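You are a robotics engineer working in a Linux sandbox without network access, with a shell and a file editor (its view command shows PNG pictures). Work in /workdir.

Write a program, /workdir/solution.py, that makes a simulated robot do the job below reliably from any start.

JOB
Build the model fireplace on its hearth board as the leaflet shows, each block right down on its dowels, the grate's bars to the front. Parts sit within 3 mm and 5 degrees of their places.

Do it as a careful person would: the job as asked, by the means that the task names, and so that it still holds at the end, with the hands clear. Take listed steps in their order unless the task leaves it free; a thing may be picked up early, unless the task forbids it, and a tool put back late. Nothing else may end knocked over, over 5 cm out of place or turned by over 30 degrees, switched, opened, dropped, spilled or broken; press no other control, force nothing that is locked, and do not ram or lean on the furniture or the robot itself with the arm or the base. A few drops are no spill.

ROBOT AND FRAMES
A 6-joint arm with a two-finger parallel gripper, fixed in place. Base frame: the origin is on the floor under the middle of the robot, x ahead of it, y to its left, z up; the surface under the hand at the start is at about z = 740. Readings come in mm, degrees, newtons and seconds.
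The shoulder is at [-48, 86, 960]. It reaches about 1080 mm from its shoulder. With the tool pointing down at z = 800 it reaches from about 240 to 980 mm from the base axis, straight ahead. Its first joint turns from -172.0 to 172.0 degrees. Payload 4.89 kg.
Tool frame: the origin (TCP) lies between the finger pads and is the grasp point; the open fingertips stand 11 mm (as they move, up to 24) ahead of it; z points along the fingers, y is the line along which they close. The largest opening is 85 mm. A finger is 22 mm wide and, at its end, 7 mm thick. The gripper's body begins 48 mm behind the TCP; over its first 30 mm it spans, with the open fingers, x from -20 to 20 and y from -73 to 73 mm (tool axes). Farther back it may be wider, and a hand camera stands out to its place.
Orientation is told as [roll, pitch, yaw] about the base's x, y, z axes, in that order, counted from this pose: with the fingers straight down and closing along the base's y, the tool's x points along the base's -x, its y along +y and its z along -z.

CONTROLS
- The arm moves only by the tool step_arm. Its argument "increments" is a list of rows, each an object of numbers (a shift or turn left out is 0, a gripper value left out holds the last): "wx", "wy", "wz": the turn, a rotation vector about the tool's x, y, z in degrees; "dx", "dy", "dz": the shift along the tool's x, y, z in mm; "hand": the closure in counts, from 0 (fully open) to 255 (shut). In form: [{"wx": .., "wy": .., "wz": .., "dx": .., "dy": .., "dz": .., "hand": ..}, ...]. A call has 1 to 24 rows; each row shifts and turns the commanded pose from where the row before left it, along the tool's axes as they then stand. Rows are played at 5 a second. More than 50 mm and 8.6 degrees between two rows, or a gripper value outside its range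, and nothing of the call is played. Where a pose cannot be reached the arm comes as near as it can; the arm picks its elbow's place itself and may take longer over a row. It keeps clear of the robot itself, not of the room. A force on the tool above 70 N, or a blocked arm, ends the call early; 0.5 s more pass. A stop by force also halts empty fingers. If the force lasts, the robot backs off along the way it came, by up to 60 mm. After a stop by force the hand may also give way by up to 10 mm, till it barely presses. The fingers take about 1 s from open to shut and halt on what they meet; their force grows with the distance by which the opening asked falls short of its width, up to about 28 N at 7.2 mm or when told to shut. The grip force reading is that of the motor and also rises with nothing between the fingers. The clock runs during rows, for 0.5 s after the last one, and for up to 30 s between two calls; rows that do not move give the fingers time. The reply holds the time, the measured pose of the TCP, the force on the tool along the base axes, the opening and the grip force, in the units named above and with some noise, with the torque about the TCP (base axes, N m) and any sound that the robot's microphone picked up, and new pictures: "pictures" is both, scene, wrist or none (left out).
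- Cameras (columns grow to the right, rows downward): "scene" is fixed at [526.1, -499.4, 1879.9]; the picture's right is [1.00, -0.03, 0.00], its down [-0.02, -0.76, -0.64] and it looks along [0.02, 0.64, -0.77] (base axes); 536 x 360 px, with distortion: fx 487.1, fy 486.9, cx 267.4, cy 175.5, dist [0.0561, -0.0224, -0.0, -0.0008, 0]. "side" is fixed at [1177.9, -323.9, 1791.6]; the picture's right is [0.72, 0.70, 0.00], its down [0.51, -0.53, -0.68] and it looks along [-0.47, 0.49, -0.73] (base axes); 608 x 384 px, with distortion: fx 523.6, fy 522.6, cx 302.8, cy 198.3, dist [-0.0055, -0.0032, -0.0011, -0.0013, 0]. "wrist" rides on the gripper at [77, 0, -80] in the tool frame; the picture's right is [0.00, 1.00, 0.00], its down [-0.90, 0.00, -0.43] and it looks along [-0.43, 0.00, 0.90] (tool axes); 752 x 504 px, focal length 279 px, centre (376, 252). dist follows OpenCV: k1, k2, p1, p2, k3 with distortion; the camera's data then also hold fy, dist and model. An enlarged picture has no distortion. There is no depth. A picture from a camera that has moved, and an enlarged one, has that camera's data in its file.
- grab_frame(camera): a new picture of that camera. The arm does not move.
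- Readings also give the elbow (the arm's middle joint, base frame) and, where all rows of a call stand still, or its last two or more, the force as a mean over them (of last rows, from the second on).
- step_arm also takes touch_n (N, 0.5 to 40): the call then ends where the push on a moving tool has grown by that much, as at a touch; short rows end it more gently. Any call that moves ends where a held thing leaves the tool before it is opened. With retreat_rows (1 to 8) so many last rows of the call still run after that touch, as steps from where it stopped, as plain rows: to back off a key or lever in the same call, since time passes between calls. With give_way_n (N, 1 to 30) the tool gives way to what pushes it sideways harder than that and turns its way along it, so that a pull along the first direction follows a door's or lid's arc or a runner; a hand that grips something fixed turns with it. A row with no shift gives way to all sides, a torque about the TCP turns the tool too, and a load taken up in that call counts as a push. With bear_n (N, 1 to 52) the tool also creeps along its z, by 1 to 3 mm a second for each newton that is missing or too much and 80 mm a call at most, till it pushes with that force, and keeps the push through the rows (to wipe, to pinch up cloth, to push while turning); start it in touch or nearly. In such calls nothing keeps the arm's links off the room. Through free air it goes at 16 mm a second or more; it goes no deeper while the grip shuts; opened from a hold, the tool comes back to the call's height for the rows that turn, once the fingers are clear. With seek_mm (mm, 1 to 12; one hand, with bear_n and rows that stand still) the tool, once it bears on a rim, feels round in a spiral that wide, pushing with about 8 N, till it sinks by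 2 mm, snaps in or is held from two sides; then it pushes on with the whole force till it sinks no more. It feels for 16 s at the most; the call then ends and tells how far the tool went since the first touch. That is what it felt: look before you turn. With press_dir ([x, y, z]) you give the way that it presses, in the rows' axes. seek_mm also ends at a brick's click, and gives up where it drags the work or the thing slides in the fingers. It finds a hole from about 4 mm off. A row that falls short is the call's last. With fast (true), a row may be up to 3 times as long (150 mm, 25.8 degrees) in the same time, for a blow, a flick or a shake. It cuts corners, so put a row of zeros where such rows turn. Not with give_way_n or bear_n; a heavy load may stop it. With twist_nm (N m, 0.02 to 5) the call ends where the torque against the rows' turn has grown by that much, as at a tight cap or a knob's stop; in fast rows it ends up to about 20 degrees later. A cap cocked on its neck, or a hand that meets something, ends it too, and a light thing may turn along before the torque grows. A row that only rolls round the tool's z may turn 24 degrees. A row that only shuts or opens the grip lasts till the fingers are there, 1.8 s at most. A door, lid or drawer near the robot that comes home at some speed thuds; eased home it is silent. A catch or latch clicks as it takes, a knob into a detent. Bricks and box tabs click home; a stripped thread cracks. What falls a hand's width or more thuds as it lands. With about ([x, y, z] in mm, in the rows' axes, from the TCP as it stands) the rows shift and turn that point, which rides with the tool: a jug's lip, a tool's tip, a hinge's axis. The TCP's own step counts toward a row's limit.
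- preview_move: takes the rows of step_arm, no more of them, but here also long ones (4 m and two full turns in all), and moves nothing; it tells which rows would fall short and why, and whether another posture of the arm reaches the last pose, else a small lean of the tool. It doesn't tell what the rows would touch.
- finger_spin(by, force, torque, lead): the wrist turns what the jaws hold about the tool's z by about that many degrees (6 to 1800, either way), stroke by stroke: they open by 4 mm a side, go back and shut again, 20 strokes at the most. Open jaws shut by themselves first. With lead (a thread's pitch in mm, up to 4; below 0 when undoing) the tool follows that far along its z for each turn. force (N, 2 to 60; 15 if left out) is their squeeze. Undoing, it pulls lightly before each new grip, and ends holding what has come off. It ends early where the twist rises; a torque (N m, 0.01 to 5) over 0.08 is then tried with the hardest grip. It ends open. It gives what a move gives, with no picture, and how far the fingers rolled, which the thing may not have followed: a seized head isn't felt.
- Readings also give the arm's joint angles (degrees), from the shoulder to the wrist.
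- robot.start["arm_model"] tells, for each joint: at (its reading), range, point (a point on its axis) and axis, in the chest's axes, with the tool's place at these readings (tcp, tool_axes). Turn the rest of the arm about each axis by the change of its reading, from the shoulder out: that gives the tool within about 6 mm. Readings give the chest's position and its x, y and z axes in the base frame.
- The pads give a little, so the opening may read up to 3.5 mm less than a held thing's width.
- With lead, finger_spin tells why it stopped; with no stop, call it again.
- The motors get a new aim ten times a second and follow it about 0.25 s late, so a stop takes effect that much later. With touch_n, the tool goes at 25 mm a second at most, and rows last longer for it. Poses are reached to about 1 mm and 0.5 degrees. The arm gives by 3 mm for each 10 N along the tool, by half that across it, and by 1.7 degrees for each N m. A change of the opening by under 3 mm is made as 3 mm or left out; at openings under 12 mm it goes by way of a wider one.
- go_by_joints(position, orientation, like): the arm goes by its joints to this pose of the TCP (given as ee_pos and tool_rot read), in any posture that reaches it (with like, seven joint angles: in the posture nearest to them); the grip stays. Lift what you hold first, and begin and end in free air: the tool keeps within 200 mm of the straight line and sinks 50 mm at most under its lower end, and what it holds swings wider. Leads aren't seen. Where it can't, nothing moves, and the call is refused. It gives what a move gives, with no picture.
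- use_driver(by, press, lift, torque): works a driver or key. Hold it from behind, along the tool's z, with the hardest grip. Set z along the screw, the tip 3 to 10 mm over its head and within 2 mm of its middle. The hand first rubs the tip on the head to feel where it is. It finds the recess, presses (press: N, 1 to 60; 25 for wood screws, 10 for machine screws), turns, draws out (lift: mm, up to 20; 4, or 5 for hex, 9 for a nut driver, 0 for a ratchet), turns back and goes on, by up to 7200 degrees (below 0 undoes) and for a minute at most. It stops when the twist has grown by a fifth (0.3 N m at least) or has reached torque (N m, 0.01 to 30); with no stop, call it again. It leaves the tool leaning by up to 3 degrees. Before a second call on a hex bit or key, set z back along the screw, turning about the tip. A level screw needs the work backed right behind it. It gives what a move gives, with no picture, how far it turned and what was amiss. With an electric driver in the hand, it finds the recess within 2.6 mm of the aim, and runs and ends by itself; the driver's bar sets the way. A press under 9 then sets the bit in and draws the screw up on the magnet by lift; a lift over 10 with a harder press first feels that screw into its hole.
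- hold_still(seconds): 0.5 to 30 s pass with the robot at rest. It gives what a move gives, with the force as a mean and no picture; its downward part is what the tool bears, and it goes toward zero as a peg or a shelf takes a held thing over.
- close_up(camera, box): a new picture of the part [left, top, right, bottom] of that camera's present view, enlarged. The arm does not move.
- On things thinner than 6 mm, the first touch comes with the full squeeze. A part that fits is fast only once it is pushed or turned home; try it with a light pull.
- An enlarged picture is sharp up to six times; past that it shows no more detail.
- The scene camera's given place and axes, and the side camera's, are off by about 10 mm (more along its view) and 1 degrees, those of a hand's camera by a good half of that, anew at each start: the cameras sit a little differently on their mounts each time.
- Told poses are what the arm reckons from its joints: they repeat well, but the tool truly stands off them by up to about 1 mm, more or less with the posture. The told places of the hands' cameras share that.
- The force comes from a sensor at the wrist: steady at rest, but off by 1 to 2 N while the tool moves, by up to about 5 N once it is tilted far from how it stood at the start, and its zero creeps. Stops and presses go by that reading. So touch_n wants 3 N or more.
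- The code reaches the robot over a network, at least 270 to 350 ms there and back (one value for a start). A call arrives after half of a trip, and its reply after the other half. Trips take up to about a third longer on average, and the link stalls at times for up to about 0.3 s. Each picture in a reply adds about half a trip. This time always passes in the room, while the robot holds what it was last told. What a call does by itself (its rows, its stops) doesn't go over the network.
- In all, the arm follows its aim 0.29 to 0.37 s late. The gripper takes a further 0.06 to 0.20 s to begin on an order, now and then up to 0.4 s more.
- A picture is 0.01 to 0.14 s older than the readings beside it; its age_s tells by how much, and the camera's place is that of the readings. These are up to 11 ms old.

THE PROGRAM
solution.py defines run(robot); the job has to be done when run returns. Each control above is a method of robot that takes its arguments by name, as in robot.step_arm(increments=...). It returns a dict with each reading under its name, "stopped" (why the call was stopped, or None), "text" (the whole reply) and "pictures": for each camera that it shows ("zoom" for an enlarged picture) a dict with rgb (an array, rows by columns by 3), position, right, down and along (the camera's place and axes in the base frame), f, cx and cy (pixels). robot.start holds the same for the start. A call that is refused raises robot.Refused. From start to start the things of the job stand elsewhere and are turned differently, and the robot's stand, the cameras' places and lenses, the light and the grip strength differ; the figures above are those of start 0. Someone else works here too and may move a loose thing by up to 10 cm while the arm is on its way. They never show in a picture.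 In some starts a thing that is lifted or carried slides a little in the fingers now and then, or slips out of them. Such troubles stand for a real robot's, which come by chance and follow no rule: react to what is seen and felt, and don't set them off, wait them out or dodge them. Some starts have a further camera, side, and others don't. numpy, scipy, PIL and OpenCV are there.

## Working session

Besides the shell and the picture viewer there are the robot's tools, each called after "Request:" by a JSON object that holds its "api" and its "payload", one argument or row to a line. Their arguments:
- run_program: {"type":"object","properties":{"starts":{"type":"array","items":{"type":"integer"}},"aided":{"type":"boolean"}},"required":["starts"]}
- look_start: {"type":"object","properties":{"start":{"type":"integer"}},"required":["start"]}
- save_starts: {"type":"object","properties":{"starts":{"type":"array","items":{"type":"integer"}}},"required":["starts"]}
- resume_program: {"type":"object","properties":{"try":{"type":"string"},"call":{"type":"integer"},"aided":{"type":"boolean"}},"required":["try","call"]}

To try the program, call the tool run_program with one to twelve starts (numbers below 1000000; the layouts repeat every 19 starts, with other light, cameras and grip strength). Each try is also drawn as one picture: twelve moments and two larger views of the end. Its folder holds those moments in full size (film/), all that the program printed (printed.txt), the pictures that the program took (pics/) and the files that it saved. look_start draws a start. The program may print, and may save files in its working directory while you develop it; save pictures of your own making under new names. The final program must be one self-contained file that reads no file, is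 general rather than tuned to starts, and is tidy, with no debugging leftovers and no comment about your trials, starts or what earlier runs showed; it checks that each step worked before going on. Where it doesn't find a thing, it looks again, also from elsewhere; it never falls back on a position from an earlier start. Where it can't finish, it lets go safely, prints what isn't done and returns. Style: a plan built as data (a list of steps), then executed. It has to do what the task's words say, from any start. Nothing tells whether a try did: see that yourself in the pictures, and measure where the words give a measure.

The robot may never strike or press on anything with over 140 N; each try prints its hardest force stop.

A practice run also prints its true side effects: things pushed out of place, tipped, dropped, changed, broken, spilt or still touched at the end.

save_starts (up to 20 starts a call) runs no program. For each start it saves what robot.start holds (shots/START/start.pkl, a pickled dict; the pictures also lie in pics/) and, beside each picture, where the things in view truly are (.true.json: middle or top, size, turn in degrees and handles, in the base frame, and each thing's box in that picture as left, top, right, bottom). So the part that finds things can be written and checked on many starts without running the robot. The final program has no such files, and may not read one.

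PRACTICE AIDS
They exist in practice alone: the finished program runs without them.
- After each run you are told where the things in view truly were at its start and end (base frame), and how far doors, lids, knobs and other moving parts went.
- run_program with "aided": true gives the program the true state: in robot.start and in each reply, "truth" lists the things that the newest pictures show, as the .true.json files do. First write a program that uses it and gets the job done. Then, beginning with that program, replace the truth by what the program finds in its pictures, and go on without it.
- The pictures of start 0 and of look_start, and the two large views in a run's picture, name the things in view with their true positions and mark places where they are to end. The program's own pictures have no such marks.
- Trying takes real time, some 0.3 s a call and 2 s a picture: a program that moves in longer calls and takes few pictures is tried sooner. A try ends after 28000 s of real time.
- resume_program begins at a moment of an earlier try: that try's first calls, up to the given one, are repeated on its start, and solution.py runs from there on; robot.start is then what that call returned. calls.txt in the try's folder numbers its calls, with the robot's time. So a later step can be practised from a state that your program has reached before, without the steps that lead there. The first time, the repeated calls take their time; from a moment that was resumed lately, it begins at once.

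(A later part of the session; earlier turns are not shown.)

Request:
{"api": "run_program", "payload": {
  "starts": [304,305,306,307,308,309,310,311]
}}

```text
start 304: the program ran to its end; ended at 964 s after 455 calls; force stops 0; side effects: none; picture: runs/030_start304/film.png
truly, at the start (base frame, mm): hearth board middle [591.0, 389.0, 762.0], turned -44.0 degrees; log rack middle [330.0, 663.0, 751.0], turned 171.0 degrees; brick pier middle [273.0, 636.0, 782.0], turned 40.0 degrees; log rack middle [420.0, 360.0, 751.0], turned -128.0 degrees; brick pier middle [862.0, 94.0, 782.0], turned 170.0 degrees; fire grate middle [247.0, 515.0, 750.0], turned -63.0 degrees; chimney breast middle [763.0, 281.0, 779.0], turned 107.0 degrees; brick wall panel middle [440.0, 720.0, 779.0], turned -37.0 degrees; brick lintel middle [921.0, 257.0, 751.0], turned 1.0 degrees; wide chimney block middle [371.0, 580.0, 771.0], turned 170.0 degrees; slim chimney block middle [739.0, 173.0, 772.0], turned -69.0 degrees; chimney coping middle [465.0, 534.0, 749.0], turned -44.0 degrees; chimney pot middle [539.0, 199.0, 751.0], turned 52.0 degrees
truly, at the end (base frame, mm): hearth board middle [591.0, 389.0, 762.0], turned -44.0 degrees; log rack middle [637.0, 367.0, 788.0], turned -44.0 degrees; brick pier middle [661.0, 352.0, 819.0], turned -44.0 degrees; log rack middle [568.0, 433.0, 788.0], turned -44.0 degrees; brick pier middle [552.0, 458.0, 819.0], turned 136.0 degrees; fire grate middle [605.0, 403.0, 787.0], turned -44.0 degrees; chimney breast middle [597.0, 395.0, 816.0], turned -44.0 degrees; brick wall panel middle [621.0, 420.0, 816.0], turned -44.0 degrees; brick lintel middle [606.0, 405.0, 866.0], turned -44.0 degrees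; wide chimney block middle [606.0, 405.0, 901.0], turned 136.0 degrees; slim chimney block middle [607.0, 405.0, 957.0], turned -44.0 degrees; chimney coping middle [606.0, 405.0, 991.0], turned -44.0 degrees; chimney pot middle [606.0, 406.0, 1005.0], turned 59.0 degrees; leaflet middle [682.0, 543.0, 885.0], turned -47.0 degrees
truly, parts that move: door lever turns from 0 (shut) to 40 (open) degrees: -0 at the start, -0 to -0 on the way, -0 at the end
The fireplace is built.

start 305: the program ran to its end; ended at 909 s after 426 calls; force stops 0; side effects: none; picture: runs/030_start305/film.png
truly, at the start (base frame, mm): hearth board middle [628.0, 223.0, 762.0], turned -42.0 degrees; log rack middle [467.0, 344.0, 751.0], turned -130.0 degrees; brick pier middle [488.0, 128.0, 782.0], turned 67.0 degrees; log rack middle [570.0, 121.0, 751.0], turned -163.0 degrees; brick pier middle [689.0, 18.0, 782.0], turned 170.0 degrees; fire grate middle [465.0, 410.0, 750.0], turned -65.0 degrees; chimney breast middle [741.0, -41.0, 779.0], turned 165.0 degrees; brick wall panel middle [584.0, 527.0, 779.0], turned -42.0 degrees; brick lintel middle [965.0, 27.0, 751.0], turned -17.0 degrees; wide chimney block middle [409.0, 276.0, 771.0], turned -169.0 degrees; slim chimney block middle [876.0, -45.0, 772.0], turned -89.0 degrees; chimney coping middle [398.0, 382.0, 749.0], turned -118.0 degrees; chimney pot middle [663.0, -102.0, 751.0], turned 36.0 degrees; leaflet middle [785.0, 313.0, 885.0], turned -45.0 degrees
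truly, at the end (base frame, mm): hearth board middle [628.0, 223.0, 762.0], turned -42.0 degrees; log rack middle [604.0, 266.0, 788.0], turned -42.0 degrees; brick pier middle [700.0, 190.0, 819.0], turned 138.0 degrees; log rack middle [674.0, 204.0, 788.0], turned -42.0 degrees; brick pier middle [586.0, 291.0, 819.0], turned 138.0 degrees; fire grate middle [641.0, 238.0, 787.0], turned -42.0 degrees; chimney breast middle [634.0, 230.0, 816.0], turned -42.0 degrees; brick wall panel middle [656.0, 255.0, 816.0], turned -42.0 degrees; brick lintel middle [643.0, 241.0, 866.0], turned -42.0 degrees; wide chimney block middle [643.0, 241.0, 901.0], turned 138.0 degrees; slim chimney block middle [644.0, 241.0, 957.0], turned -42.0 degrees; chimney coping middle [644.0, 241.0, 991.0], turned -42.0 degrees; chimney pot middle [644.0, 241.0, 1005.0], turned 31.0 degrees; leaflet middle [785.0, 313.0, 885.0], turned -45.0 degrees
truly, parts that move: door lever turns from 0 (shut) to 40 (open) degrees: -0 at the start, -0 to -0 on the way, -0 at the end
The fireplace is built.

start 306: the program ran to its end; ended at 975 s after 429 calls; force stops 0; side effects: none; picture: runs/030_start306/film.png
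truly, at the start (base frame, mm): hearth board middle [590.0, 239.0, 762.0], turned -44.0 degrees; log rack middle [558.0, 101.0, 751.0], turned -21.0 degrees; brick pier middle [385.0, 256.0, 782.0], turned -54.0 degrees; log rack middle [674.0, -92.0, 751.0], turned -131.0 degrees; brick pier middle [808.0, -203.0, 782.0], turned 59.0 degrees; fire grate middle [300.0, 360.0, 750.0], turned -50.0 degrees; chimney breast middle [704.0, -8.0, 779.0], turned -122.0 degrees; brick wall panel middle [463.0, 546.0, 779.0], turned -46.0 degrees; brick lintel middle [940.0, 70.0, 751.0], turned -169.0 degrees; wide chimney block middle [364.0, 490.0, 771.0], turned 125.0 degrees; slim chimney block middle [800.0, 9.0, 772.0], turned 21.0 degrees; chimney coping middle [224.0, 412.0, 749.0], turned 133.0 degrees; chimney pot middle [752.0, -111.0, 751.0], turned 114.0 degrees; leaflet middle [737.0, 357.0, 885.0], turned -47.0 degrees
truly, at the end (base frame, mm): hearth board middle [590.0, 239.0, 762.0], turned -44.0 degrees; log rack middle [566.0, 283.0, 788.0], turned -44.0 degrees; brick pier middle [550.0, 308.0, 819.0], turned -43.0 degrees; log rack middle [634.0, 218.0, 788.0], turned -43.0 degrees; brick pier middle [660.0, 202.0, 819.0], turned 136.0 degrees; fire grate middle [604.0, 253.0, 787.0], turned -44.0 degrees; chimney breast middle [596.0, 245.0, 816.0], turned -44.0 degrees; brick wall panel middle [619.0, 269.0, 816.0], turned -44.0 degrees; brick lintel middle [605.0, 255.0, 866.0], turned 136.0 degrees; wide chimney block middle [605.0, 255.0, 901.0], turned 137.0 degrees; slim chimney block middle [605.0, 255.0, 957.0], turned -44.0 degrees; chimney coping middle [605.0, 255.0, 991.0], turned 136.0 degrees; chimney pot middle [606.0, 255.0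, 1005.0], turned 104.0 degrees; leaflet middle [737.0, 357.0, 885.0], turned -47.0 degrees
truly, parts that move: door lever turns from 0 (shut) to 40 (open) degrees: -0 at the start, -0 to -0 on the way, -0 at the end
The fireplace is built.

start 307: the program ran to its end; ended at 1185 s after 530 calls; force stops 0; side effects: none; picture: runs/030_start307/film.png
truly, at the start (base frame, mm): hearth board middle [692.0, 308.0, 762.0], turned 113.0 degrees; log rack middle [444.0, 697.0, 751.0], turned -51.0 degrees; brick pier middle [437.0, 559.0, 782.0], turned 161.0 degrees; log rack middle [899.0, 122.0, 751.0], turned 18.0 degrees; brick pier middle [890.0, 42.0, 782.0], turned -170.0 degrees; fire grate middle [476.0, 501.0, 750.0], turned 171.0 degrees; chimney breast middle [762.0, 80.0, 779.0], turned -134.0 degrees; brick wall panel middle [591.0, 649.0, 779.0], turned -35.0 degrees; brick lintel middle [1086.0, 211.0, 751.0], turned -43.0 degrees; wide chimney block middle [586.0, 510.0, 771.0], turned -21.0 degrees; slim chimney block middle [950.0, 189.0, 772.0], turned -134.0 degrees; chimney coping middle [376.0, 602.0, 749.0], turned 166.0 degrees; chimney pot middle [1042.0, 165.0, 751.0], turned -98.0 degrees; leaflet middle [855.0, 467.0, 885.0], turned -51.0 degrees
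truly, at the end (base frame, mm): hearth board middle [692.0, 308.0, 762.0], turned 113.0 degrees; log rack middle [697.0, 259.0, 788.0], turned 113.0 degrees; brick pier middle [701.0, 229.0, 819.0], turned 114.0 degrees; log rack middle [659.0, 345.0, 788.0], turned 113.0 degrees; brick pier middle [641.0, 369.0, 819.0], turned 113.0 degrees; fire grate middle [674.0, 301.0, 787.0], turned 113.0 degrees; chimney breast middle [684.0, 304.0, 816.0], turned 113.0 degrees; brick wall panel middle [653.0, 291.0, 816.0], turned -67.0 degrees; brick lintel middle [672.0, 299.0, 866.0], turned -67.0 degrees; wide chimney block middle [672.0, 299.0, 901.0], turned -67.0 degrees; slim chimney block middle [672.0, 299.0, 957.0], turned -67.0 degrees; chimney coping middle [672.0, 299.0, 991.0], turned 113.0 degrees; chimney pot middle [672.0, 299.0, 1005.0], turned -113.0 degrees; leaflet middle [855.0, 467.0, 885.0], turned -51.0 degrees
truly, parts that move: door lever turns from 0 (shut) to 40 (open) degrees: -0 at the start, -0 to -0 on the way, -0 at the end
The fireplace is built.

start 308: the program ran to its end; ended at 1467 s after 670 calls; force stops 0; side effects: none; picture: runs/030_start308/film.png
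truly, at the start (base frame, mm): hearth board middle [564.0, 302.0, 762.0], turned -55.0 degrees; log rack middle [509.0, 117.0, 751.0], turned -132.0 degrees; brick pier middle [274.0, 417.0, 782.0], turned 27.0 degrees; log rack middle [556.0, 59.0, 751.0], turned 128.0 degrees; brick pier middle [797.0, -10.0, 782.0], turned 143.0 degrees; fire grate middle [320.0, 461.0, 750.0], turned -110.0 degrees; chimney breast middle [393.0, 266.0, 779.0], turned -177.0 degrees; brick wall panel middle [436.0, 620.0, 779.0], turned -21.0 degrees; brick lintel middle [814.0, 142.0, 751.0], turned -44.0 degrees; wide chimney block middle [389.0, 512.0, 771.0], turned 172.0 degrees; slim chimney block middle [744.0, 88.0, 772.0], turned -107.0 degrees; chimney coping middle [328.0, 370.0, 749.0], turned 53.0 degrees; chimney pot middle [873.0, 220.0, 751.0], turned 102.0 degrees; leaflet middle [713.0, 452.0, 885.0], turned -43.0 degrees
truly, at the end (base frame, mm): hearth board middle [564.0, 302.0, 762.0], turned -55.0 degrees; log rack middle [550.0, 350.0, 788.0], turned -55.0 degrees; brick pier middle [626.0, 252.0, 819.0], turned -56.0 degrees; log rack middle [605.0, 271.0, 788.0], turned -55.0 degrees; brick pier middle [540.0, 377.0, 819.0], turned 125.0 degrees; fire grate middle [580.0, 313.0, 787.0], turned -56.0 degrees; chimney breast middle [572.0, 307.0, 816.0], turned -55.0 degrees; brick wall panel middle [599.0, 326.0, 816.0], turned -55.0 degrees; brick lintel middle [583.0, 315.0, 866.0], turned -55.0 degrees; wide chimney block middle [584.0, 315.0, 901.0], turned 124.0 degrees; slim chimney block middle [584.0, 315.0, 957.0], turned -55.0 degrees; chimney coping middle [584.0, 315.0, 991.0], turned 125.0 degrees; chimney pot middle [583.0, 315.0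, 1005.0], turned 100.0 degrees; leaflet middle [713.0, 452.0, 885.0], turned -43.0 degrees
truly, parts that move: door lever turns from 0 (shut) to 40 (open) degrees: -0 at the start, -0 to -0 on the way, -0 at the end
The fireplace is built.

start 309: the program ran to its end; ended at 995 s after 455 calls; force stops 0; side effects: none; picture: runs/030_start309/film.png
truly, at the start (base frame, mm): hearth board middle [580.0, 247.0, 762.0], turned -54.0 degrees; log rack middle [297.0, 565.0, 751.0], turned 7.0 degrees; brick pier middle [454.0, 167.0, 782.0], turned 144.0 degrees; log rack middle [542.0, 89.0, 751.0], turned -121.0 degrees; brick pier middle [666.0, 60.0, 782.0], turned 3.0 degrees; fire grate middle [357.0, 304.0, 750.0], turned -54.0 degrees; chimney breast middle [860.0, -68.0, 779.0], turned 66.0 degrees; brick wall panel middle [426.0, 577.0, 779.0], turned -30.0 degrees; brick lintel middle [926.0, 137.0, 751.0], turned -34.0 degrees; wide chimney block middle [380.0, 478.0, 771.0], turned 135.0 degrees; slim chimney block middle [727.0, -31.0, 772.0], turned -1.0 degrees; chimney coping middle [274.0, 460.0, 749.0], turned -153.0 degrees; chimney pot middle [787.0, -113.0, 751.0], turned 70.0 degrees
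truly, at the end (base frame, mm): hearth board middle [580.0, 247.0, 762.0], turned -54.0 degrees; log rack middle [564.0, 295.0, 788.0], turned -54.0 degrees; brick pier middle [553.0, 322.0, 819.0], turned 126.0 degrees; log rack middle [620.0, 219.0, 788.0], turned -53.0 degrees; brick pier middle [643.0, 199.0, 819.0], turned -54.0 degrees; fire grate middle [596.0, 259.0, 787.0], turned -54.0 degrees; chimney breast middle [587.0, 252.0, 816.0], turned -54.0 degrees; brick wall panel middle [614.0, 272.0, 816.0], turned -54.0 degrees; brick lintel middle [598.0, 260.0, 866.0], turned -54.0 degrees; wide chimney block middle [598.0, 260.0, 901.0], turned 126.0 degrees; slim chimney block middle [598.0, 260.0, 957.0], turned -53.0 degrees; chimney coping middle [598.0, 261.0, 991.0], turned 127.0 degrees; chimney pot middle [598.0, 261.0, 1005.0], turned 74.0 degrees; leaflet middle [682.0, 404.0, 885.0], turned -44.0 degrees
truly, parts that move: door lever turns from 0 (shut) to 40 (open) degrees: -0 at the start, -0 to -0 on the way, -0 at the end
The fireplace is built.

start 310: the program ran to its end; ended at 906 s after 429 calls; force stops 0; side effects: none; picture: runs/030_start310/film.png
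truly, at the start (base frame, mm): hearth board middle [520.0, 302.0, 762.0], turned -43.0 degrees; log rack middle [401.0, 512.0, 751.0], turned 67.0 degrees; brick pier middle [286.0, 326.0, 782.0], turned -105.0 degrees; log rack middle [390.0, 244.0, 751.0], turned 150.0 degrees; brick pier middle [472.0, 144.0, 782.0], turned -39.0 degrees; fire grate middle [347.0, 381.0, 750.0], turned -84.0 degrees; chimney breast middle [661.0, 132.0, 779.0], turned -47.0 degrees; brick wall panel middle [430.0, 640.0, 779.0], turned -73.0 degrees; brick lintel middle [743.0, -102.0, 751.0], turned -86.0 degrees; wide chimney block middle [305.0, 463.0, 771.0], turned 67.0 degrees; slim chimney block middle [836.0, 7.0, 772.0], turned -139.0 degrees; chimney coping middle [178.0, 455.0, 749.0], turned 6.0 degrees; chimney pot middle [533.0, 47.0, 751.0], turned 59.0 degrees; leaflet middle [706.0, 375.0, 885.0], turned -43.0 degrees
truly, at the end (base frame, mm): hearth board middle [520.0, 302.0, 762.0], turned -43.0 degrees; log rack middle [496.0, 346.0, 788.0], turned -43.0 degrees; brick pier middle [591.0, 266.0, 819.0], turned -43.0 degrees; log rack middle [565.0, 281.0, 788.0], turned -43.0 degrees; brick pier middle [480.0, 371.0, 819.0], turned -43.0 degrees; fire grate middle [533.0, 317.0, 787.0], turned -43.0 degrees; chimney breast middle [526.0, 308.0, 816.0], turned -43.0 degrees; brick wall panel middle [549.0, 333.0, 816.0], turned -43.0 degrees; brick lintel middle [535.0, 319.0, 866.0], turned -43.0 degrees; wide chimney block middle [536.0, 319.0, 901.0], turned 137.0 degrees; slim chimney block middle [536.0, 319.0, 957.0], turned 136.0 degrees; chimney coping middle [536.0, 319.0, 991.0], turned -44.0 degrees; chimney pot middle [536.0, 319.0, 1005.0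], turned 49.0 degrees; leaflet middle [706.0, 375.0, 885.0], turned -43.0 degrees
truly, parts that move: door lever turns from 0 (shut) to 40 (open) degrees: -0 at the start, -0 to -0 on the way, -0 at the end
The fireplace is built.

start 311: the simulator could not run this start; take another
```

```bash
cd /workdir; cp -r src tmp/src_ctx9; cat src/00_head* src/10_geom* src/20_parts*
```

```text
"""Build the model fireplace on its hearth board, in the order of the leaflet.

Lengths are in mm and angles in degrees; a pose is a 4 x 4 matrix. Everything is found
with the wrist camera, whose mount is first calibrated on the hearth board.
"""
import contextlib
import copy
import functools
import itertools
from collections import Counter
from dataclasses import dataclass, field

import cv2
import numpy as np
from scipy import fft
from scipy.spatial import ConvexHull
from scipy.spatial.transform import Rotation


class Trouble(Exception):
    """A step did not go as it should."""


# ---------------------------------------------------------------- geometry

def pose(x=0.0, y=0.0, z=0.0, rx=0.0, ry=0.0, rz=0.0):
    """A shift and a rotation vector as a pose."""
    t = np.eye(4)
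    t[:3, :3] = cv2.Rodrigues(np.radians([float(rx), float(ry), float(rz)]))[0]
    t[:3, 3] = x, y, z
    return t


def numbers(t):
    """The shift and the rotation vector of a pose."""
    return np.r_[t[:3, 3], Rotation.from_matrix(t[:3, :3]).as_rotvec(degrees=True)]


def inverse(t):
    back = np.eye(4)
    back[:3, :3] = t[:3, :3].T
    back[:3, 3] = -t[:3, :3].T @ t[:3, 3]
    return back


def apply(t, points):
    return np.asarray(points, float) @ t[:3, :3].T + t[:3, 3]


def moved(t, shift):
    """The pose shifted along the base axes."""
    t = t.copy()
    t[:3, 3] += shift
    return t


def raised(t, height):
    return moved(t, [0.0, 0.0, height])


def heading(vector):
    return float(np.degrees(np.arctan2(vector[1], vector[0])))


def wrapped(angle):
    return (angle + 180.0) % 360.0 - 180.0


def unit(vector):
    return vector / np.maximum(np.linalg.norm(vector, axis=-1, keepdims=True), 1e-9)


def apart(a, b):
    """The distance and the angle between two poses."""
    d = numbers(inverse(a) @ b)
    return float(np.linalg.norm(d[:3])), float(np.linalg.norm(d[3:]))


def facing_down(normal):
    """The least turn that makes a direction point straight down."""
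    axis = np.cross(normal, [0, 0, -1]) + [1e-9, 0, 0]
    return pose(0, 0, 0, *(axis / np.linalg.norm(axis) * np.degrees(np.arccos(np.clip(-normal[2], -1, 1)))))


def box(x0, x1, y0, y1, z0, z1):
    return np.array([[x0, y0, z0], [x1, y1, z1]], float)


def block(length, width, height):
    return box(-length / 2, length / 2, -width / 2, width / 2, 0, height)


def corners(b):
    return np.array(list(itertools.product(*b.T)))


class Boxes:
    """A set of oriented boxes: the pose of each one's middle, and its half sizes."""

    def __init__(self, poses, halves):
        self.poses = np.reshape(poses, (-1, 4, 4))
        self.halves = np.reshape(halves, (-1, 3))

    @classmethod
    def of(cls, limits, frame=np.eye(4)):
        return cls(frame @ pose(*limits.mean(0)), (limits[1] - limits[0]) / 2)

    @classmethod
    def joined(cls, sets):
        return cls(np.vstack([s.poses for s in sets]), np.vstack([s.halves for s in sets]))

    def at(self, poses):
        """The set at a pose, or once at each of several."""
        poses = np.reshape(poses, (-1, 1, 4, 4))
        return Boxes(poses @ self.poses, np.tile(self.halves, (len(poses), 1)))

    def grown(self, margin):
        return Boxes(self.poses, self.halves + margin)

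    def _along_axes(self, other, i, j):
        """For pairs of boxes: the axes that may part them, and their offset and extent along each."""
        a, b = self.poses[i, :3, :3], other.poses[j, :3, :3]
        own, theirs = a.transpose(0, 2, 1), b.transpose(0, 2, 1)
        crossed = np.cross(own[:, :, None], theirs[:, None]).reshape(-1, 9, 3)
        axes = unit(np.hstack([own, theirs, crossed]) + 1e-7)
        offset = axes @ (self.poses[i, :3, 3:] - other.poses[j, :3, 3:])
        extent = np.abs(axes @ a) @ self.halves[i, :, None] + np.abs(axes @ b) @ other.halves[j, :, None]
        return axes, offset[..., 0], extent[..., 0]

    def _bounds(self):
        return self.poses[:, :3, 3], (np.abs(self.poses[:, :3, :3]) @ self.halves[..., None])[..., 0]

    def _near(self, other, far):
        (own, own_size), (theirs, their_size) = self._bounds(), other._bounds()
        return np.nonzero((np.abs(own[:, None] - theirs) < own_size[:, None] + their_size + far).all(-1))

    def gap(self, other, far=30.0):
        """The least room between the two sets; negative where they overlap."""
        _, offset, extent = self._along_axes(other, *self._near(other, far))
        return float((np.abs(offset) - extent).max(1).min(initial=far))

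    def lifts(self, other):
        """How far each box has to rise to be over the other set; -inf where it passes beside it."""
        i, j = self._near(other, [0, 0, np.inf])
        axes, offset, extent = self._along_axes(other, i, j)
        ends = np.stack([-extent - offset, extent - offset]) / axes[..., 2]
        enter, leave = ends.min(0).max(1), ends.max(0).min(1)
        lifts = np.full(len(self.poses), -np.inf)
        np.maximum.at(lifts, i[enter < leave], leave[enter < leave])
        return lifts


DOWN = np.diag([-1.0, 1.0, -1.0, 1.0])


def tool_poses(values):
    """Poses from rows of x, y, z, yaw, pitch and roll."""
    poses = np.tile(np.eye(4), (len(values), 1, 1))
    poses[:, :3, :3] = Rotation.from_euler("xyz", values[:, :2:-1] * [1, -1, 1], degrees=True).as_matrix()
    poses[:, :3, 3] = values[:, :3]
    return poses @ DOWN


def tool_pose(position, yaw, pitch=0.0, roll=0.0):
    """Fingers down and the camera facing along yaw; pitch swings the fingers that way."""
    return tool_poses(np.array([[*position, yaw, pitch, roll]], float))[0]


def tool_angles(t):
    """The yaw, pitch and roll that tool_pose takes."""
    roll, pitch, yaw = Rotation.from_matrix((t @ DOWN)[:3, :3]).as_euler("xyz", degrees=True)
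    return np.array([yaw, -pitch, roll])


# ---------------------------------------------------------------- the kit

DOWEL = 7.0
SLAB_TOP = 37.0

# Each finish as yellowness, redness and brightness, counted from the table's wood.
FINISH = {
    "wood": (0.0, 0.0, 0.0), "board": (0.15, 0.13, -0.15),
    "stone": (-0.32, 0.0, -0.15), "slate": (-0.37, 0.0, -0.65), "soot": (-0.32, 0.0, -0.95),
    "iron": (-0.28, 0.0, -1.5), "clay": (0.1, 0.42, -0.7), "bark": (-0.12, 0.12, -1.0),
    "log": (0.02, 0.06, -0.2), "paper": (-0.29, 0.0, 0.15), "tape": (-0.2, -0.03, 0.2),
    "hole": (-0.25, 0.1, -1.3), "hand": (-0.28, 0.0, -1.5),
}


class Solid:
    """A convex piece of one finish."""

    def __init__(self, finish, points, frame=np.eye(4)):
        self.finish, self.own, self.frame = finish, points, frame
        self.points = apply(frame, points)
        self.planes = np.unique(ConvexHull(self.points).equations.round(5), axis=0)
        self.boxes = Boxes.of(np.array([np.min(points, 0), np.max(points, 0)]), frame)

    def hit(self, origin, rays):
        """How far along each ray the piece is met; inf for a miss."""
        gap = -(self.planes[:, :3] @ origin + self.planes[:, 3])
        slope = rays @ self.planes[:, :3].T
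        with np.errstate(divide="ignore", invalid="ignore"):
            along = gap / slope
        enter = np.where(slope < 0, along, 0).max(1)
        leave = np.where(slope >= 0, along, np.inf).min(1)
        return np.where(enter < leave, enter, np.inf)


def cuboid(finish, *limits):
    return Solid(finish, corners(box(*limits)))


def prism(finish, profile, half_width):
    return Solid(finish, [(x, y, z) for x, z in profile for y in (-half_width, half_width)])


def turned(finish, profile, x=0.0, y=0.0, z=0.0, sides=12):
    angles = (np.arange(sides) + 0.5) * 2 * np.pi / sides
    return Solid(finish, [(x + r * np.cos(a), y + r * np.sin(a), z + h)
                          for r, h in profile for a in angles])


def dowels(places, z):
    return [turned("wood", [(2.55, 0), (2.55, 4.8), (1.4, DOWEL)], x, y, z) for x, y in places]


def holes(places, z=0.0, radius=2.9):
    return [turned("hole", [(radius, -0.02), (radius, 0.02)], x, y, z) for x, y in places]


@dataclass(eq=False)
class Kind:
    """A part, in its own frame: the origin is under its middle, and its front faces -y.

    turns leave it alike, margin is the doubt about its shape, and berth the room left in passing it.
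    """

    name: str
    size: tuple
    solids: list
    turns: tuple = (0, 180)
    margin: float = 0.0
    berth: float = 15.0

    def __post_init__(self):
        self.body, self.round = block(*self.size), len(self.turns) > 2
        self.points = np.vstack([s.points for s in self.solids])
        self.boxes = Boxes.joined([s.boxes for s in self.solids if s.boxes.halves.min() > 0.1])

    def rests(self):
        """The poses in which the part can lie on a table, with its middle over the origin; upright first."""
        bulk = np.vstack([s.points for s in self.solids if s.finish != "hole"])
        block_itself = np.vstack([s.points for s in self.solids if s.finish not in ("hole", "wood")])
        planes, middle = ConvexHull(bulk).equations, self.body.mean(0)
        found = []
        for plane in sorted(planes, key=lambda p: (round(p[2], 2), -np.abs(p[:2]).max())):
            height = -plane[:3] @ middle - plane[3]
            steady = (planes[:, :3] @ (middle + height * plane[:3]) + planes[:, 3]).max() < 0.05
            on_dowels = (block_itself @ plane[:3] + plane[3]).max() < -1
            alike = [-rest[2, :3] @ apply(pose(rz=turn), plane[:3]) for rest in found for turn in self.turns]
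            if steady and not on_dowels and max(alike, default=0) < 0.95:
                found.append(pose(z=height) @ facing_down(plane[:3]) @ pose(*-middle))
        return found

    def flips(self):
        """The turns about its middle after which the part fills much the same space."""
        middle = pose(*self.body.mean(0))
        return [middle @ pose(0, 0, 0, *turn.as_rotvec(degrees=True)) @ inverse(middle)
                for turn in Rotation.create_group("O")
                if np.abs(np.abs(turn.apply(self.size)) - self.size).max() < 10]

    def all_rests(self):
        """Its rests, with those that only look the same."""
        return self.rests[:1] + [rest @ pose(rz=turn) for rest in self.rests[1:] for turn in self.turns]


def lying(kind, at):
    """The ways to lie on the table, turned like a pose and the nearest to it first, the middle over the origin."""
    rests = sorted(kind.all_rests, key=lambda rest: -rest[2, :3] @ at[2, :3])
    turns = [at[:3, :3] @ rest[:3, :3].T for rest in rests]
    return [pose(rz=heading([t[0, 0] + t[1, 1], t[1, 0] - t[0, 1]])) @ rest for t, rest in zip(turns, rests)]


def masonry(name, length, width, height, sockets, pegs):
    """A brick block; its facing stands a little proud of its body."""
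    x, y = length / 2 + 0.3, width / 2 + 0.2
    return Kind(name, (length, width, height),
                [cuboid("stone", -x, x, -y, y, 0, height)] + holes(sockets) + dowels(pegs, height))


def pair(x=0.0, y=0.0):
    return [(-x, -y), (x, y)]


SLAB = cuboid("stone", -104.7, 104.7, -28.0, 49.5, 20, SLAB_TOP)
HEARTH = Kind("hearth board", (270, 135, 20), [
    cuboid("board", -135, 135, -67.5, 67.5, 0, 20), SLAB,
    cuboid("soot", -16, 16, 5.7, 33.7, SLAB_TOP - 0.1, SLAB_TOP + 0.05),
] + dowels([(s * x, y) for s in (-1, 1) for x, y in
            [(76.2, 6.7), (76.2, 38.7), (40.0, 42.2), (22.5, 15.7)]], SLAB_TOP), turns=(0,))
GRATE = Kind("fire grate", (26, 20, 13), [
    cuboid("iron", -12.7, 12.7, -10, 8, 0, 12.6), cuboid("iron", -13, 13, 7.8, 10, 0, 20.7),
], turns=(0,))
RACK = Kind("log rack", (30, 24, 21), [
    cuboid("iron", -15, -13.9, -12, 12, 0, 22.3), cuboid("iron", 13.9, 15, -12, 12, 0, 22.3),
    cuboid("iron", -13.9, 13.9, -12, 12, 0, 1.2), cuboid("bark", -13.9, 13.9, -11.8, 11.8, 1.2, 17.5),
    prism("bark", [(2.3, 21.1), (4.7, 17.5), (2.3, 17.5)], 12.1),
    prism("bark", [(8.6, 21.4), (13.5, 19.7), (13.5, 17.5), (8.6, 17.5)], 12.1),
    prism("log", [(-13.2, 2), (-4.6, 2), (-4.6, 17.5), (-7, 20.7), (-12.8, 19.6)], 12.3),
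    prism("log", [(-3.8, 2), (4.2, 2), (4.2, 17.5), (2.2, 21), (-2.5, 20.4), (-3.8, 17)], 12.3),
    prism("log", [(5.4, 2), (13.2, 2), (13.2, 19.4), (8.5, 21.3), (5.2, 18.5)], 12.3),
], turns=(0,))
BREAST = Kind("chimney breast", (56, 39, 77.5), [
    cuboid("stone", -28.3, 28.3, -19.6, 19.6, 26.5, 77.5),
    cuboid("stone", -28.3, -16.7, -19.6, 19.6, 0, 26.5), cuboid("stone", 16.7, 28.3, -19.6, 19.6, 0, 26.5),
    cuboid("stone", -26.3, -16.7, -30, -19.6, 0, 36.5), cuboid("stone", 16.7, 26.3, -30, -19.6, 0, 36.5),
    cuboid("stone", -16.7, 16.7, -30, -19.6, 25, 36.5), cuboid("clay", -28, 28, -32.8, -19.6, 36.5, 41),
    cuboid("iron", -16.7, -16.6, -29.6, 19.4, 0.1, 26.5), cuboid("iron", 16.6, 16.7, -29.6, 19.4, 0.1, 26.5),
    cuboid("iron", -16.6, 16.6, -19.6, 19.4, 26.4, 26.5), cuboid("iron", -16.6, 16.6, -29.6, -19.5, 24.9, 25),
] + holes(pair(22.5)), turns=(0,))
PIER = masonry("brick pier", 20, 53, 77.5, pair(y=16), [(0, 0)])
PANEL = masonry("wall panel", 131, 14, 77.5, pair(40), [])
LINTEL = masonry("lintel", 172.3, 53.3, 15.1, pair(76.2), pair(14))
WIDE = masonry("wide chimney block", 56, 48, 55.7, pair(14), pair(14))
SLIM = masonry("slim chimney block", 46, 32, 56.3, pair(14), pair(14))
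COPING = Kind("chimney coping", (56, 42, 12),
              [cuboid("slate", -28, 28, -21, 21, 0, 12)] + holes(pair(14)) + dowels([(0, 0)], 12))
POT = Kind("chimney pot", (17, 17, 23), [
    turned("clay", [(8.5, 0), (8.5, 3), (7.4, 8), (7.0, 20)], sides=24),
    turned("clay", [(8.45, 20), (8.45, 23)], sides=24),
] + holes([(0, 0)]) + holes([(0, 0)], 23, 5.0), turns=tuple(range(0, 360, 30)))
LEAFLET = Kind("leaflet", (420, 136, 290), [
    Solid("paper", corners(box(-210, 210, 0, 3, 0, 303)), pose(y=-68, rx=-18)),
    Solid("paper", corners(box(-210, 210, -3, 0, 0, 291)), pose(y=68, rx=8)),
    cuboid("paper", -210, 210, -67, 67, 0, 2),
], turns=(0,), margin=6.0)
TAPE = Kind("tape roll", (112, 112, 25), [
    Solid(finish, [apply(pose(rz=a), [r, 0, z]) for r in radii for a in (-23, -8, 8, 23) for z in heights],
          pose(rz=turn))
    for finish, radii, heights in [("wood", (40, 56), (0, 24.8)), ("tape", (42, 56), (24.9, 25))]
    for turn in range(0, 360, 45)
], turns=tuple(range(0, 360, 45)), margin=2.0)


def furniture(length, depth):
    """The table, with the walls behind it and beyond its ends; the origin is on its top."""
    x, y = length / 2, depth / 2
    return (Kind("table", (length, depth, 0), [cuboid("wood", -x, x, -y, y, -25, 0)]),
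            Kind("walls", (0, 0, 0), [
                cuboid("stone", -x - 100, x + 100, y + 19, y + 100, 0, 900),
                cuboid("stone", -x - 100, -x - 12, -y - 400, y + 100, 0, 900),
                cuboid("stone", x + 60, x + 100, -y, y + 100, 0, 900),
            ], margin=2.0, berth=1.0))


@dataclass(eq=False)
class Thing:
    """A part where it stands; lead tells how much better it has been seen to fit so than turned round."""

    kind: Kind
    pose: np.ndarray
    lead: float = 0.0

    @property
    def middle(self):
        return apply(self.pose, self.kind.body.mean(0))

    @property
    def points(self):
        return apply(self.pose, self.kind.points)

    @property
    def boxes(self):
        return self.kind.boxes.at(self.pose)

    @property
    def upright(self):
        return self.pose[2, 2] > 0.99


@dataclass
class Gate:
    """An edge that a part has to pass: its height over the part's place, the offsets to try, the pushes.

    What already stands may hide the part there.
    """

    level: float
    offsets: list
    forces: tuple
    hidden: bool = False


ON_DOWELS = Gate(DOWEL, [(0, 0)] + [apply(pose(rz=turn + 30 * ring), [0, radius, 0])[:2]
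                                    for ring, radius in enumerate((1.3, 2.25, 2.6))
                                    for turn in (0, 180, 60, 240, 120, 300)], (12, 25))
BETWEEN_PIERS = Gate(77.5, [(k / 4, 1.6) for k in sorted(range(-8, 9), key=lambda k: abs(k) + 4 * (k % 2))], ())
AGAINST_BREAST = Gate(DOWEL, [(0, 0.2), (0, 1.2), (0, -0.8), (0, 2.2)], (12, 20), hidden=True)


@dataclass(eq=False)
class Step:
    """One part of the leaflet: its place on the hearth, the way down, and where it is pressed home."""

    name: str
    kind: Kind
    place: tuple
    gates: tuple = ()
    press: tuple = ()


PLAN = [
    Step("grate", GRATE, (0, 19.7, SLAB_TOP)),
    Step("left log rack", RACK, (-47.2, 15.7, SLAB_TOP)),
    Step("right log rack", RACK, (47.2, 15.7, SLAB_TOP)),
    Step("chimney breast", BREAST, (0, 15.7, SLAB_TOP), (ON_DOWELS,), ((-16, 0), (16, 0))),
    Step("left pier", PIER, (-76.2, 22.7, SLAB_TOP), (ON_DOWELS,), ((0, -16), (0, 16))),
    Step("right pier", PIER, (76.2, 22.7, SLAB_TOP), (ON_DOWELS,), ((0, -16), (0, 16))),
    Step("wall panel", PANEL, (0, 42.2, SLAB_TOP), (BETWEEN_PIERS, AGAINST_BREAST), ((-44, 0), (44, 0))),
    Step("lintel", LINTEL, (0, 22.7, SLAB_TOP + 77.5), (ON_DOWELS,), ((-72, 0), (72, 0))),
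    Step("wide chimney block", WIDE, (0, 22.7, SLAB_TOP + 92.6), (ON_DOWELS,), ((0, 0),)),
    Step("slim chimney block", SLIM, (0, 22.7, SLAB_TOP + 148.3), (ON_DOWELS,), ((0, 0),)),
    Step("coping", COPING, (0, 22.7, SLAB_TOP + 204.6), (ON_DOWELS,), ((-14, 0), (14, 0))),
    Step("chimney pot", POT, (0, 22.7, SLAB_TOP + 216.6), (ON_DOWELS,), ((0, 0),)),
]


def hearth_with(steps):
    """The hearth board with the parts of some steps on it."""
    solids = [Solid(s.finish, s.own, pose(*step.place) @ s.frame) for step in steps for s in step.kind.solids]
    return Kind(HEARTH.name, HEARTH.size, HEARTH.solids + solids)
```

```bash
cd /workdir && cp solution.py tmp/final_030.py; cat src/50_room*
```

```text
# ---------------------------------------------------------------- ways through the room

OVER_LOOSE_PARTS = 125.0
CARRY_STEP = 25.0
WAYPOINTS = [(0.1, 0), (0.35, 0), (0.35, 0.5), (0.35, 1), (0.6, 0.6), (0.6, 1), (0.8, 1)]


class Room:
    """What is known to stand where, and the ways of the hand through it."""

    def __init__(self, kinematics):
        self.kinematics = kinematics
        self.table = self.walls = self.hearth = None
        self.fixtures, self.loose = [], []

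    def changed(self, without, added=()):
        """The room as it would be with one loose part gone and others come."""
        room = copy.copy(self)
        room.loose = [t for t in self.loose if t is not without] + list(added)
        return room

    def things(self, *without):
        known = [self.table, self.walls, self.hearth] + self.fixtures + self.loose
        return [t for t in known if t is not None and t not in without]

    def obstacles(self, *without, berth=0.0):
        return Boxes.joined([t.boxes.grown(t.kind.margin + berth * t.kind.berth)
                             for t in self.things(*without)])

    def on_hearth(self, part):
        """Whether a loose part lies over the slab, or over what is built on it."""
        return part.boxes.lifts(SLAB.boxes.at(self.hearth.pose).grown(5)).max() > -np.inf

    def clearance(self, path, shape, obstacles):
        """The least room round the arm and a shape in the tool's frame, over some poses."""
        return Boxes.joined([self.kinematics.links(t) for t in path] + [shape.at(path)]).gap(obstacles)

    def is_free(self, at, shape, obstacles, margin=0.0):
        return self.kinematics.reaches(at) and self.clearance([at], shape, obstacles) > margin

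    def hover(self, at, shape):
        """How far the tool has to rise from a pose to be free to travel; None if it can't."""
        boxes = Boxes.joined([self.kinematics.links(at), shape.at(at)])
        for berth in (1, 0.5):
            obstacles = self.obstacles(berth=berth)
            height = max(boxes.lifts(obstacles).max() + 2, 0) + 15 * (1 - berth)
            if height < 200 and self.is_free(raised(at, height), shape, obstacles):
                return height
        return None

    def detours(self, a, b, floor):
        """Ways from a to b as lists of poses that keep over a height: low and straight ones first."""
        front = -self.table.pose[:3, 1]

        def lifted(t, height, back):
            inward = -unit(t[:3, 3] * [1, 1, 0])
            t = moved(t, front * back + [0, 0, max(height - t[2, 3], 0)])
            shifts = (moved(t, inward * pull) for pull in range(0, 200, 20))
            return next((s for s in shifts if self.kinematics.reaches(s)), t)

        if min(a[2, 3], b[2, 3]) > floor or apart(a, b)[0] < 130:
            yield [b]
        level = max(a[2, 3], b[2, 3], floor)
        options = itertools.product((0, 30, 60, 100, 150, 210, 280), (0, 50, 110, 180))
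        for up, back in sorted(options, key=lambda o: o[0] + 1.2 * o[1]):
            yield [lifted(a, level + up, 0), lifted(a, level + up, back),
                   lifted(b, level + up, back), lifted(b, level + up, 0), b]
            if back:
                yield [lifted(a, level + up, back), lifted(b, level + up, back), b]

    def route(self, a, b, shape):
        """A free path from a to b, high enough to pass a part that has been moved unseen; None if there is none."""
        for berth in (1, 0.5):
            obstacles = self.obstacles(berth=berth)
            least = min(0, *(self.clearance([t], shape, obstacles) for t in (a, b))) - 0.5
            for stops in self.detours(a, b, self.table.pose[2, 3] + OVER_LOOSE_PARTS):
                path = []
                for first, last in zip([a] + stops, stops):
                    leg = self.kinematics.sweep(first, last, step=35) if first is not last else []
                    if leg is None or self.clearance([first] + leg, shape, obstacles) < max(least, -15 * berth):
                        break
                    path += leg
                else:
                    return path
        return None

    @staticmethod
    def skims(ends, shape, obstacles):
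        """Ways by one waypoint, each as low as the shape can pass, as rows for tool_poses."""
        share = np.linspace(0, 1, 16)[:, None]
        length = np.linalg.norm(ends[1, :2] - ends[0, :2])
        ahead = unit(ends[1, :2] - ends[0, :2] + 1e-6)
        for (along, turned_by), aside in itertools.product(WAYPOINTS, range(-200, 201, 40)):
            via = np.r_[ends[0, :2] + along * length * ahead + aside * ahead[::-1] * [-1, 1],
                        (ends[0] + turned_by * (ends[1] - ends[0]))[2:]]
            stops = np.vstack([ends[0] + share * (via - ends[0]), via + share[1:] * (ends[1] - via)])
            lifts = shape.at(tool_poses(stops)).lifts(obstacles).reshape(len(stops), -1).max(1)
            needed = np.pad(stops[:, 2] + lifts + 2, 1, mode="edge")
            needed = np.max([needed[:-2], needed[1:-1], needed[2:]], axis=0)
            stops[:, 2] = np.maximum(needed, ends[:, 2].min() - 40)
            if stops[:, 2].max() < ends[:, 2].max() + 200:
                yield np.vstack([ends[0], stops, ends[1]])
                stops[len(share):, 2] = np.maximum(stops[len(share):, 2], ends[1, 2])
                yield np.vstack([ends[0], stops, ends[1]])

    def risk(self, stops, load):
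        """What harm a part would do by falling, summed along a way."""
        middles = (stops[1:] + stops[:-1]) / 2
        boxes = load.at(tool_poses(middles))
        centres = boxes.poses[:, :3, 3].reshape(len(middles), -1, 3).mean(1)
        harm = 1 + (centres[:, 2] - self.table.pose[2, 3]) / 40 + np.clip(70 - inside(self.table, centres), 0, 70) / 3
        for things, weight in [(self.loose + self.fixtures, 6), ([self.hearth], 4)]:
            if things:
                below = boxes.grown(12).lifts(Boxes.joined([t.boxes for t in things])) > -np.inf
                harm += weight * below.reshape(len(middles), -1).any(1)
        return harm @ self.kinematics.rows(stops, CARRY_STEP)

    def carry(self, a, b, hand, load):
        """A path for a held part that keeps low, and over the bare table where it can."""
        shape, ends = Boxes.joined([hand, load, CAMERA_HOUSING]), self.kinematics.span(a, b)
        ways = [(self.risk(stops, load) / berth ** 0.5, stops, berth) for berth in (1, 0.5)
                for stops in self.skims(ends, shape, self.obstacles(berth=berth))]
        for _, stops, berth in sorted(ways, key=lambda way: way[0]):
            path = self.kinematics.through(stops, CARRY_STEP)
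            if path and self.clearance(path[1:], shape, self.obstacles(berth=0.4 * berth)) > 0:
                return path
        return self.route(a, b, shape)


# ---------------------------------------------------------------- grasps

GRIP_PLAY, RELEASE_PLAY = 10, 7
WIDEST = 78.0
PAD = np.array([(x, 0, -z) for x in np.linspace(-10, 10, 9) for z in np.linspace(1, 25, 11)])
TILTS = [0] + [sign * tilt for tilt in (10, 20, 29, 37, 45, 53, 61) for sign in (1, -1)]
LEANS = [0] + [sign * lean for lean in (6, 11, 16, 21) for sign in (1, -1)]
MAKESHIFT = 12.0


@dataclass
class Grasp:
    """The tool's pose in a part's frame. If the hand leans as it grips, the part tips into line with it."""

    tool: np.ndarray
    width: float
    cost: float
    lean: float = 0.0

    @property
    def play(self):
        """How much wider than the part the fingers open to take it."""
        return GRIP_PLAY + round(abs(self.lean) / 3)

    def hand(self, play=0):
        return hand_shape(round(self.width), min(round(self.width) + play, round(OPEN))).boxes

    def taking(self, part):
        return part.pose @ self.tool @ pose(z=11) @ pose(rx=self.lean) @ pose(z=-11)


@dataclass
class Move:
    """How a part is taken, where it is put down, and how high the hand hovers at each end."""

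    part: Thing
    grasp: Grasp
    target: np.ndarray
    lift: float
    drop: float
    cost: float


def pinches(part, axis, turn):
    """The ways to take a part across one of its axes; best with much pad on it and its end face in sight."""
    kind, at = part.kind, part.pose @ pose(rz=turn)
    width, across = kind.size[axis], at[:3, axis]
    if width > WIDEST or abs(across[2]) > 0.6:
        return
    frame = pose(*part.middle, rz=heading(across) - 90) @ pose(rx=np.degrees(np.arcsin(across[2])))
    half = apply(inverse(frame) @ at, corners(kind.body)).max(0)
    pitch, edge = (8, 9) if part.upright else (np.clip(half[0] / 4, 3, 8), -2)
    reach = max(int((half[0] - edge) // pitch), 0)
    lows = {max(2.2, 2 * half[2] - bite) - half[2] for bite in (26, 18, 12, 8)}
    leans = LEANS if half[2] > 3 * half[1] else [0]
    to_part, to_body = inverse(part.pose) @ frame, inverse(at) @ frame
    for side, tilt in itertools.product((0, 180), TILTS):
        slant = tool_pose((0, 0, 11 * abs(np.sin(np.radians(tilt)))), side, tilt)
        for along, low in itertools.product(pitch * np.arange(-reach, reach + 1), lows):
            tip = moved(slant, [along, 0, low])
            pad = apply(to_body @ tip, PAD)
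            touching = ((pad > kind.body[0]) & (pad < kind.body[1])).all(1)
            if touching.mean() > (0.18 if part.upright else 0.12):
                lever = abs(apply(tip, PAD[touching])[:, 0].mean())
                ahead = along * (-1 if side else 1)
                unseen = 0 if half[0] + ahead < 50 else 1 if half[0] - ahead < 95 else 1.5
                cost = touching.mean() ** -0.5 + lever / 25 + abs(tilt) / 20 + (tilt / 40) ** 2 + unseen
                for lean in leans:
                    yield Grasp(to_part @ tip @ pose(z=-tip_length(width)), width, cost + abs(lean) / 5, lean)


def by_dowels(part):
    """The ways to take the lintel by its two dowels, where the hand can't get across it."""
    for side, tilt in itertools.product((90, -90), TILTS):
        height = part.kind.size[2] + 0.4 + 11 * abs(np.sin(np.radians(tilt)))
        corner = 11 * np.sign(tilt) * np.cos(np.radians(tilt))
        tip = pose(rz=side) @ tool_pose((corner, 0, height), 0, tilt)
        yield Grasp(tip @ pose(z=-tip_length(33)), 33, MAKESHIFT + abs(tilt) / 20)


def grasps(part):
    """The ways to take a part as it stands, the firmest first."""
    turns = (0, 30, 60) if part.kind.round and part.upright else (0,)
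    found = [g for turn in turns for axis in range(3) for g in pinches(part, axis, turn)]
    if part.kind is LINTEL and part.upright:
        found += by_dowels(part)
    return sorted(found, key=lambda g: g.cost)


def hanging(kind, held):
    """Boxes round a part in the fingers, with room for it to slide down in them."""
    return kind.boxes.at([held, pose(z=min(kind.size[2] / 4, 12)) @ held])


def over_table(room, poses, hand):
    """Which of the tool's poses point down enough, and keep the hand off the table."""
    boxes = Boxes.joined([hand, CAMERA_HOUSING]).at(poses)
    lowest = boxes.poses[:, 2, 3] - (np.abs(boxes.poses[:, 2, :3]) * boxes.halves).sum(1)
    return (poses[:, 2, 2] < -0.45) & (lowest.reshape(len(poses), -1).min(1) > room.table.pose[2, 3] + 2)


def approach(room, part, at, grasp, play):
    """The cost and the height of a straight way down to a part; None if there is none."""
    hand = grasp.hand(play)
    if not over_table(room, at[None], hand)[0] or not room.kinematics.reaches(at):
        return None
    obstacles = room.obstacles(room.table)
    if room.kinematics.links(at).gap(room.table.boxes) < 2 or room.clearance([at], hand, obstacles) < 1.2:
        return None
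    laden = Boxes.joined([hand, hanging(part.kind, inverse(grasp.tool))])
    heights = [room.hover(at, laden), room.changed(None, [part]).hover(at, hand)]
    if None in heights:
        return None
    gap = room.clearance([raised(at, h) for h in np.arange(9, max(heights), 15)], hand, obstacles)
    return (5 / min(gap, 14), max(heights)) if gap >= 1.2 else None


def plan_move(room, part, targets, limit=np.inf):
    """The best way to take a part and put it at one of the targets, given with their costs."""
    best, rest = None, room.changed(part)
    ends = np.reshape([t for _, t in targets], (-1, 4, 4))
    for grasp in grasps(part) if targets else []:
        if grasp.cost + 0.7 >= (best.cost if best else limit):
            break
        at = grasp.taking(part)
        fingers = hand_shape(round(grasp.width) + 2, round(grasp.width) + GRIP_PLAY).boxes
        usable = list(itertools.compress(targets, over_table(room, ends @ grasp.tool, grasp.hand(RELEASE_PLAY))))
        way = [raised(part.pose @ grasp.tool, height) for height in (0, 10, 20, 30)]
        if not usable or not room.kinematics.reaches(at) or fingers.at(way).gap(part.boxes) <= 0:
            continue
        pick = approach(rest, part, at, grasp, grasp.play)
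        for extra, target in usable if pick else []:
            twist = np.ptp(room.kinematics.span(at, target @ grasp.tool)[:, 3]) / 400
            cost, least = grasp.cost + pick[0] + extra + twist, best.cost if best else limit
            put = cost + 0.35 < least and approach(rest, Thing(part.kind, target), target @ grasp.tool,
                                                   grasp, RELEASE_PLAY)
            if put and cost + put[0] < least:
                best = Move(part, grasp, target, pick[1], put[1], cost + put[0])
    return best


def turns_to_go(kind, at):
    """How many quarter turns in the fingers it takes to stand a part up."""
    if abs(at[2, 2]) > 0.7:
        return 0 if at[2, 2] > 0 else 2
    return 1 if kind.size[int(abs(at[2, 0]) > 0.7)] <= WIDEST else 2


def spots(room, part, rests, count=6):
    """Roomy places all over the table for a part to lie in given ways, with their costs; near ones first."""
    grid = apply(room.table.pose, [(x, y, 0) for x in range(-560, 561, 30) for y in range(-180, 181, 30)])
    reach = np.linalg.norm(grid - room.kinematics.origin, axis=1)
    grid = grid[(reach > 430) & (reach < 850) & (inside(room.table, grid) > 70)]
    obstacles, found = room.obstacles(part, room.table), []
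    for rest, turn in itertools.product(rests, range(-135, 181, 45)):
        targets = [moved(pose(rz=turn) @ rest, point) for point in grid]
        gaps = np.array([part.kind.boxes.at(t).gap(obstacles, 90) for t in targets])
        costs = np.linalg.norm(grid - part.middle, axis=1) / 250 + 30 / np.maximum(gaps, 1) + abs(turn) / 250
        costs[gaps < 20] = np.inf
        for _ in range(count):
            best = costs.argmin()
            if np.isfinite(costs[best]):
                found.append((costs[best], targets[best]))
            costs[np.linalg.norm(grid - grid[best], axis=1) < 100] = np.inf
    return sorted(found, key=lambda f: f[0])


def plan_next(room, part, places):
    """The move that brings a part to one of its places or, as it lies, a quarter turn nearer upright."""
    if part.upright:
        return plan_move(room, part, places, MAKESHIFT)
    better = [rest for rest in part.kind.all_rests if np.abs(rest[2, :3]).max() > 0.999
              and turns_to_go(part.kind, rest) < max(turns_to_go(part.kind, part.pose), 1)]
    return plan_move(room, part, spots(room, part, better))


def plan_aside(room, part, places):
    """The move that takes a part out of the way, onto the table."""
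    return plan_next(room, part, []) or plan_move(room, part, spots(room, part, lying(part.kind, part.pose)[:1]))


def plan_shift(room, part, places):
    """The move that lays a part somewhere else, as it is, so that its next move can be made."""
    targets = spots(room, part, lying(part.kind, part.pose)[:1], 5)
    while move := plan_move(room, part, targets):
        there = Thing(part.kind, move.target)
        if plan_next(room.changed(part, [there]), there, places):
            return move
        targets = [(cost, target) for cost, target in targets if target is not move.target]
    return None
```

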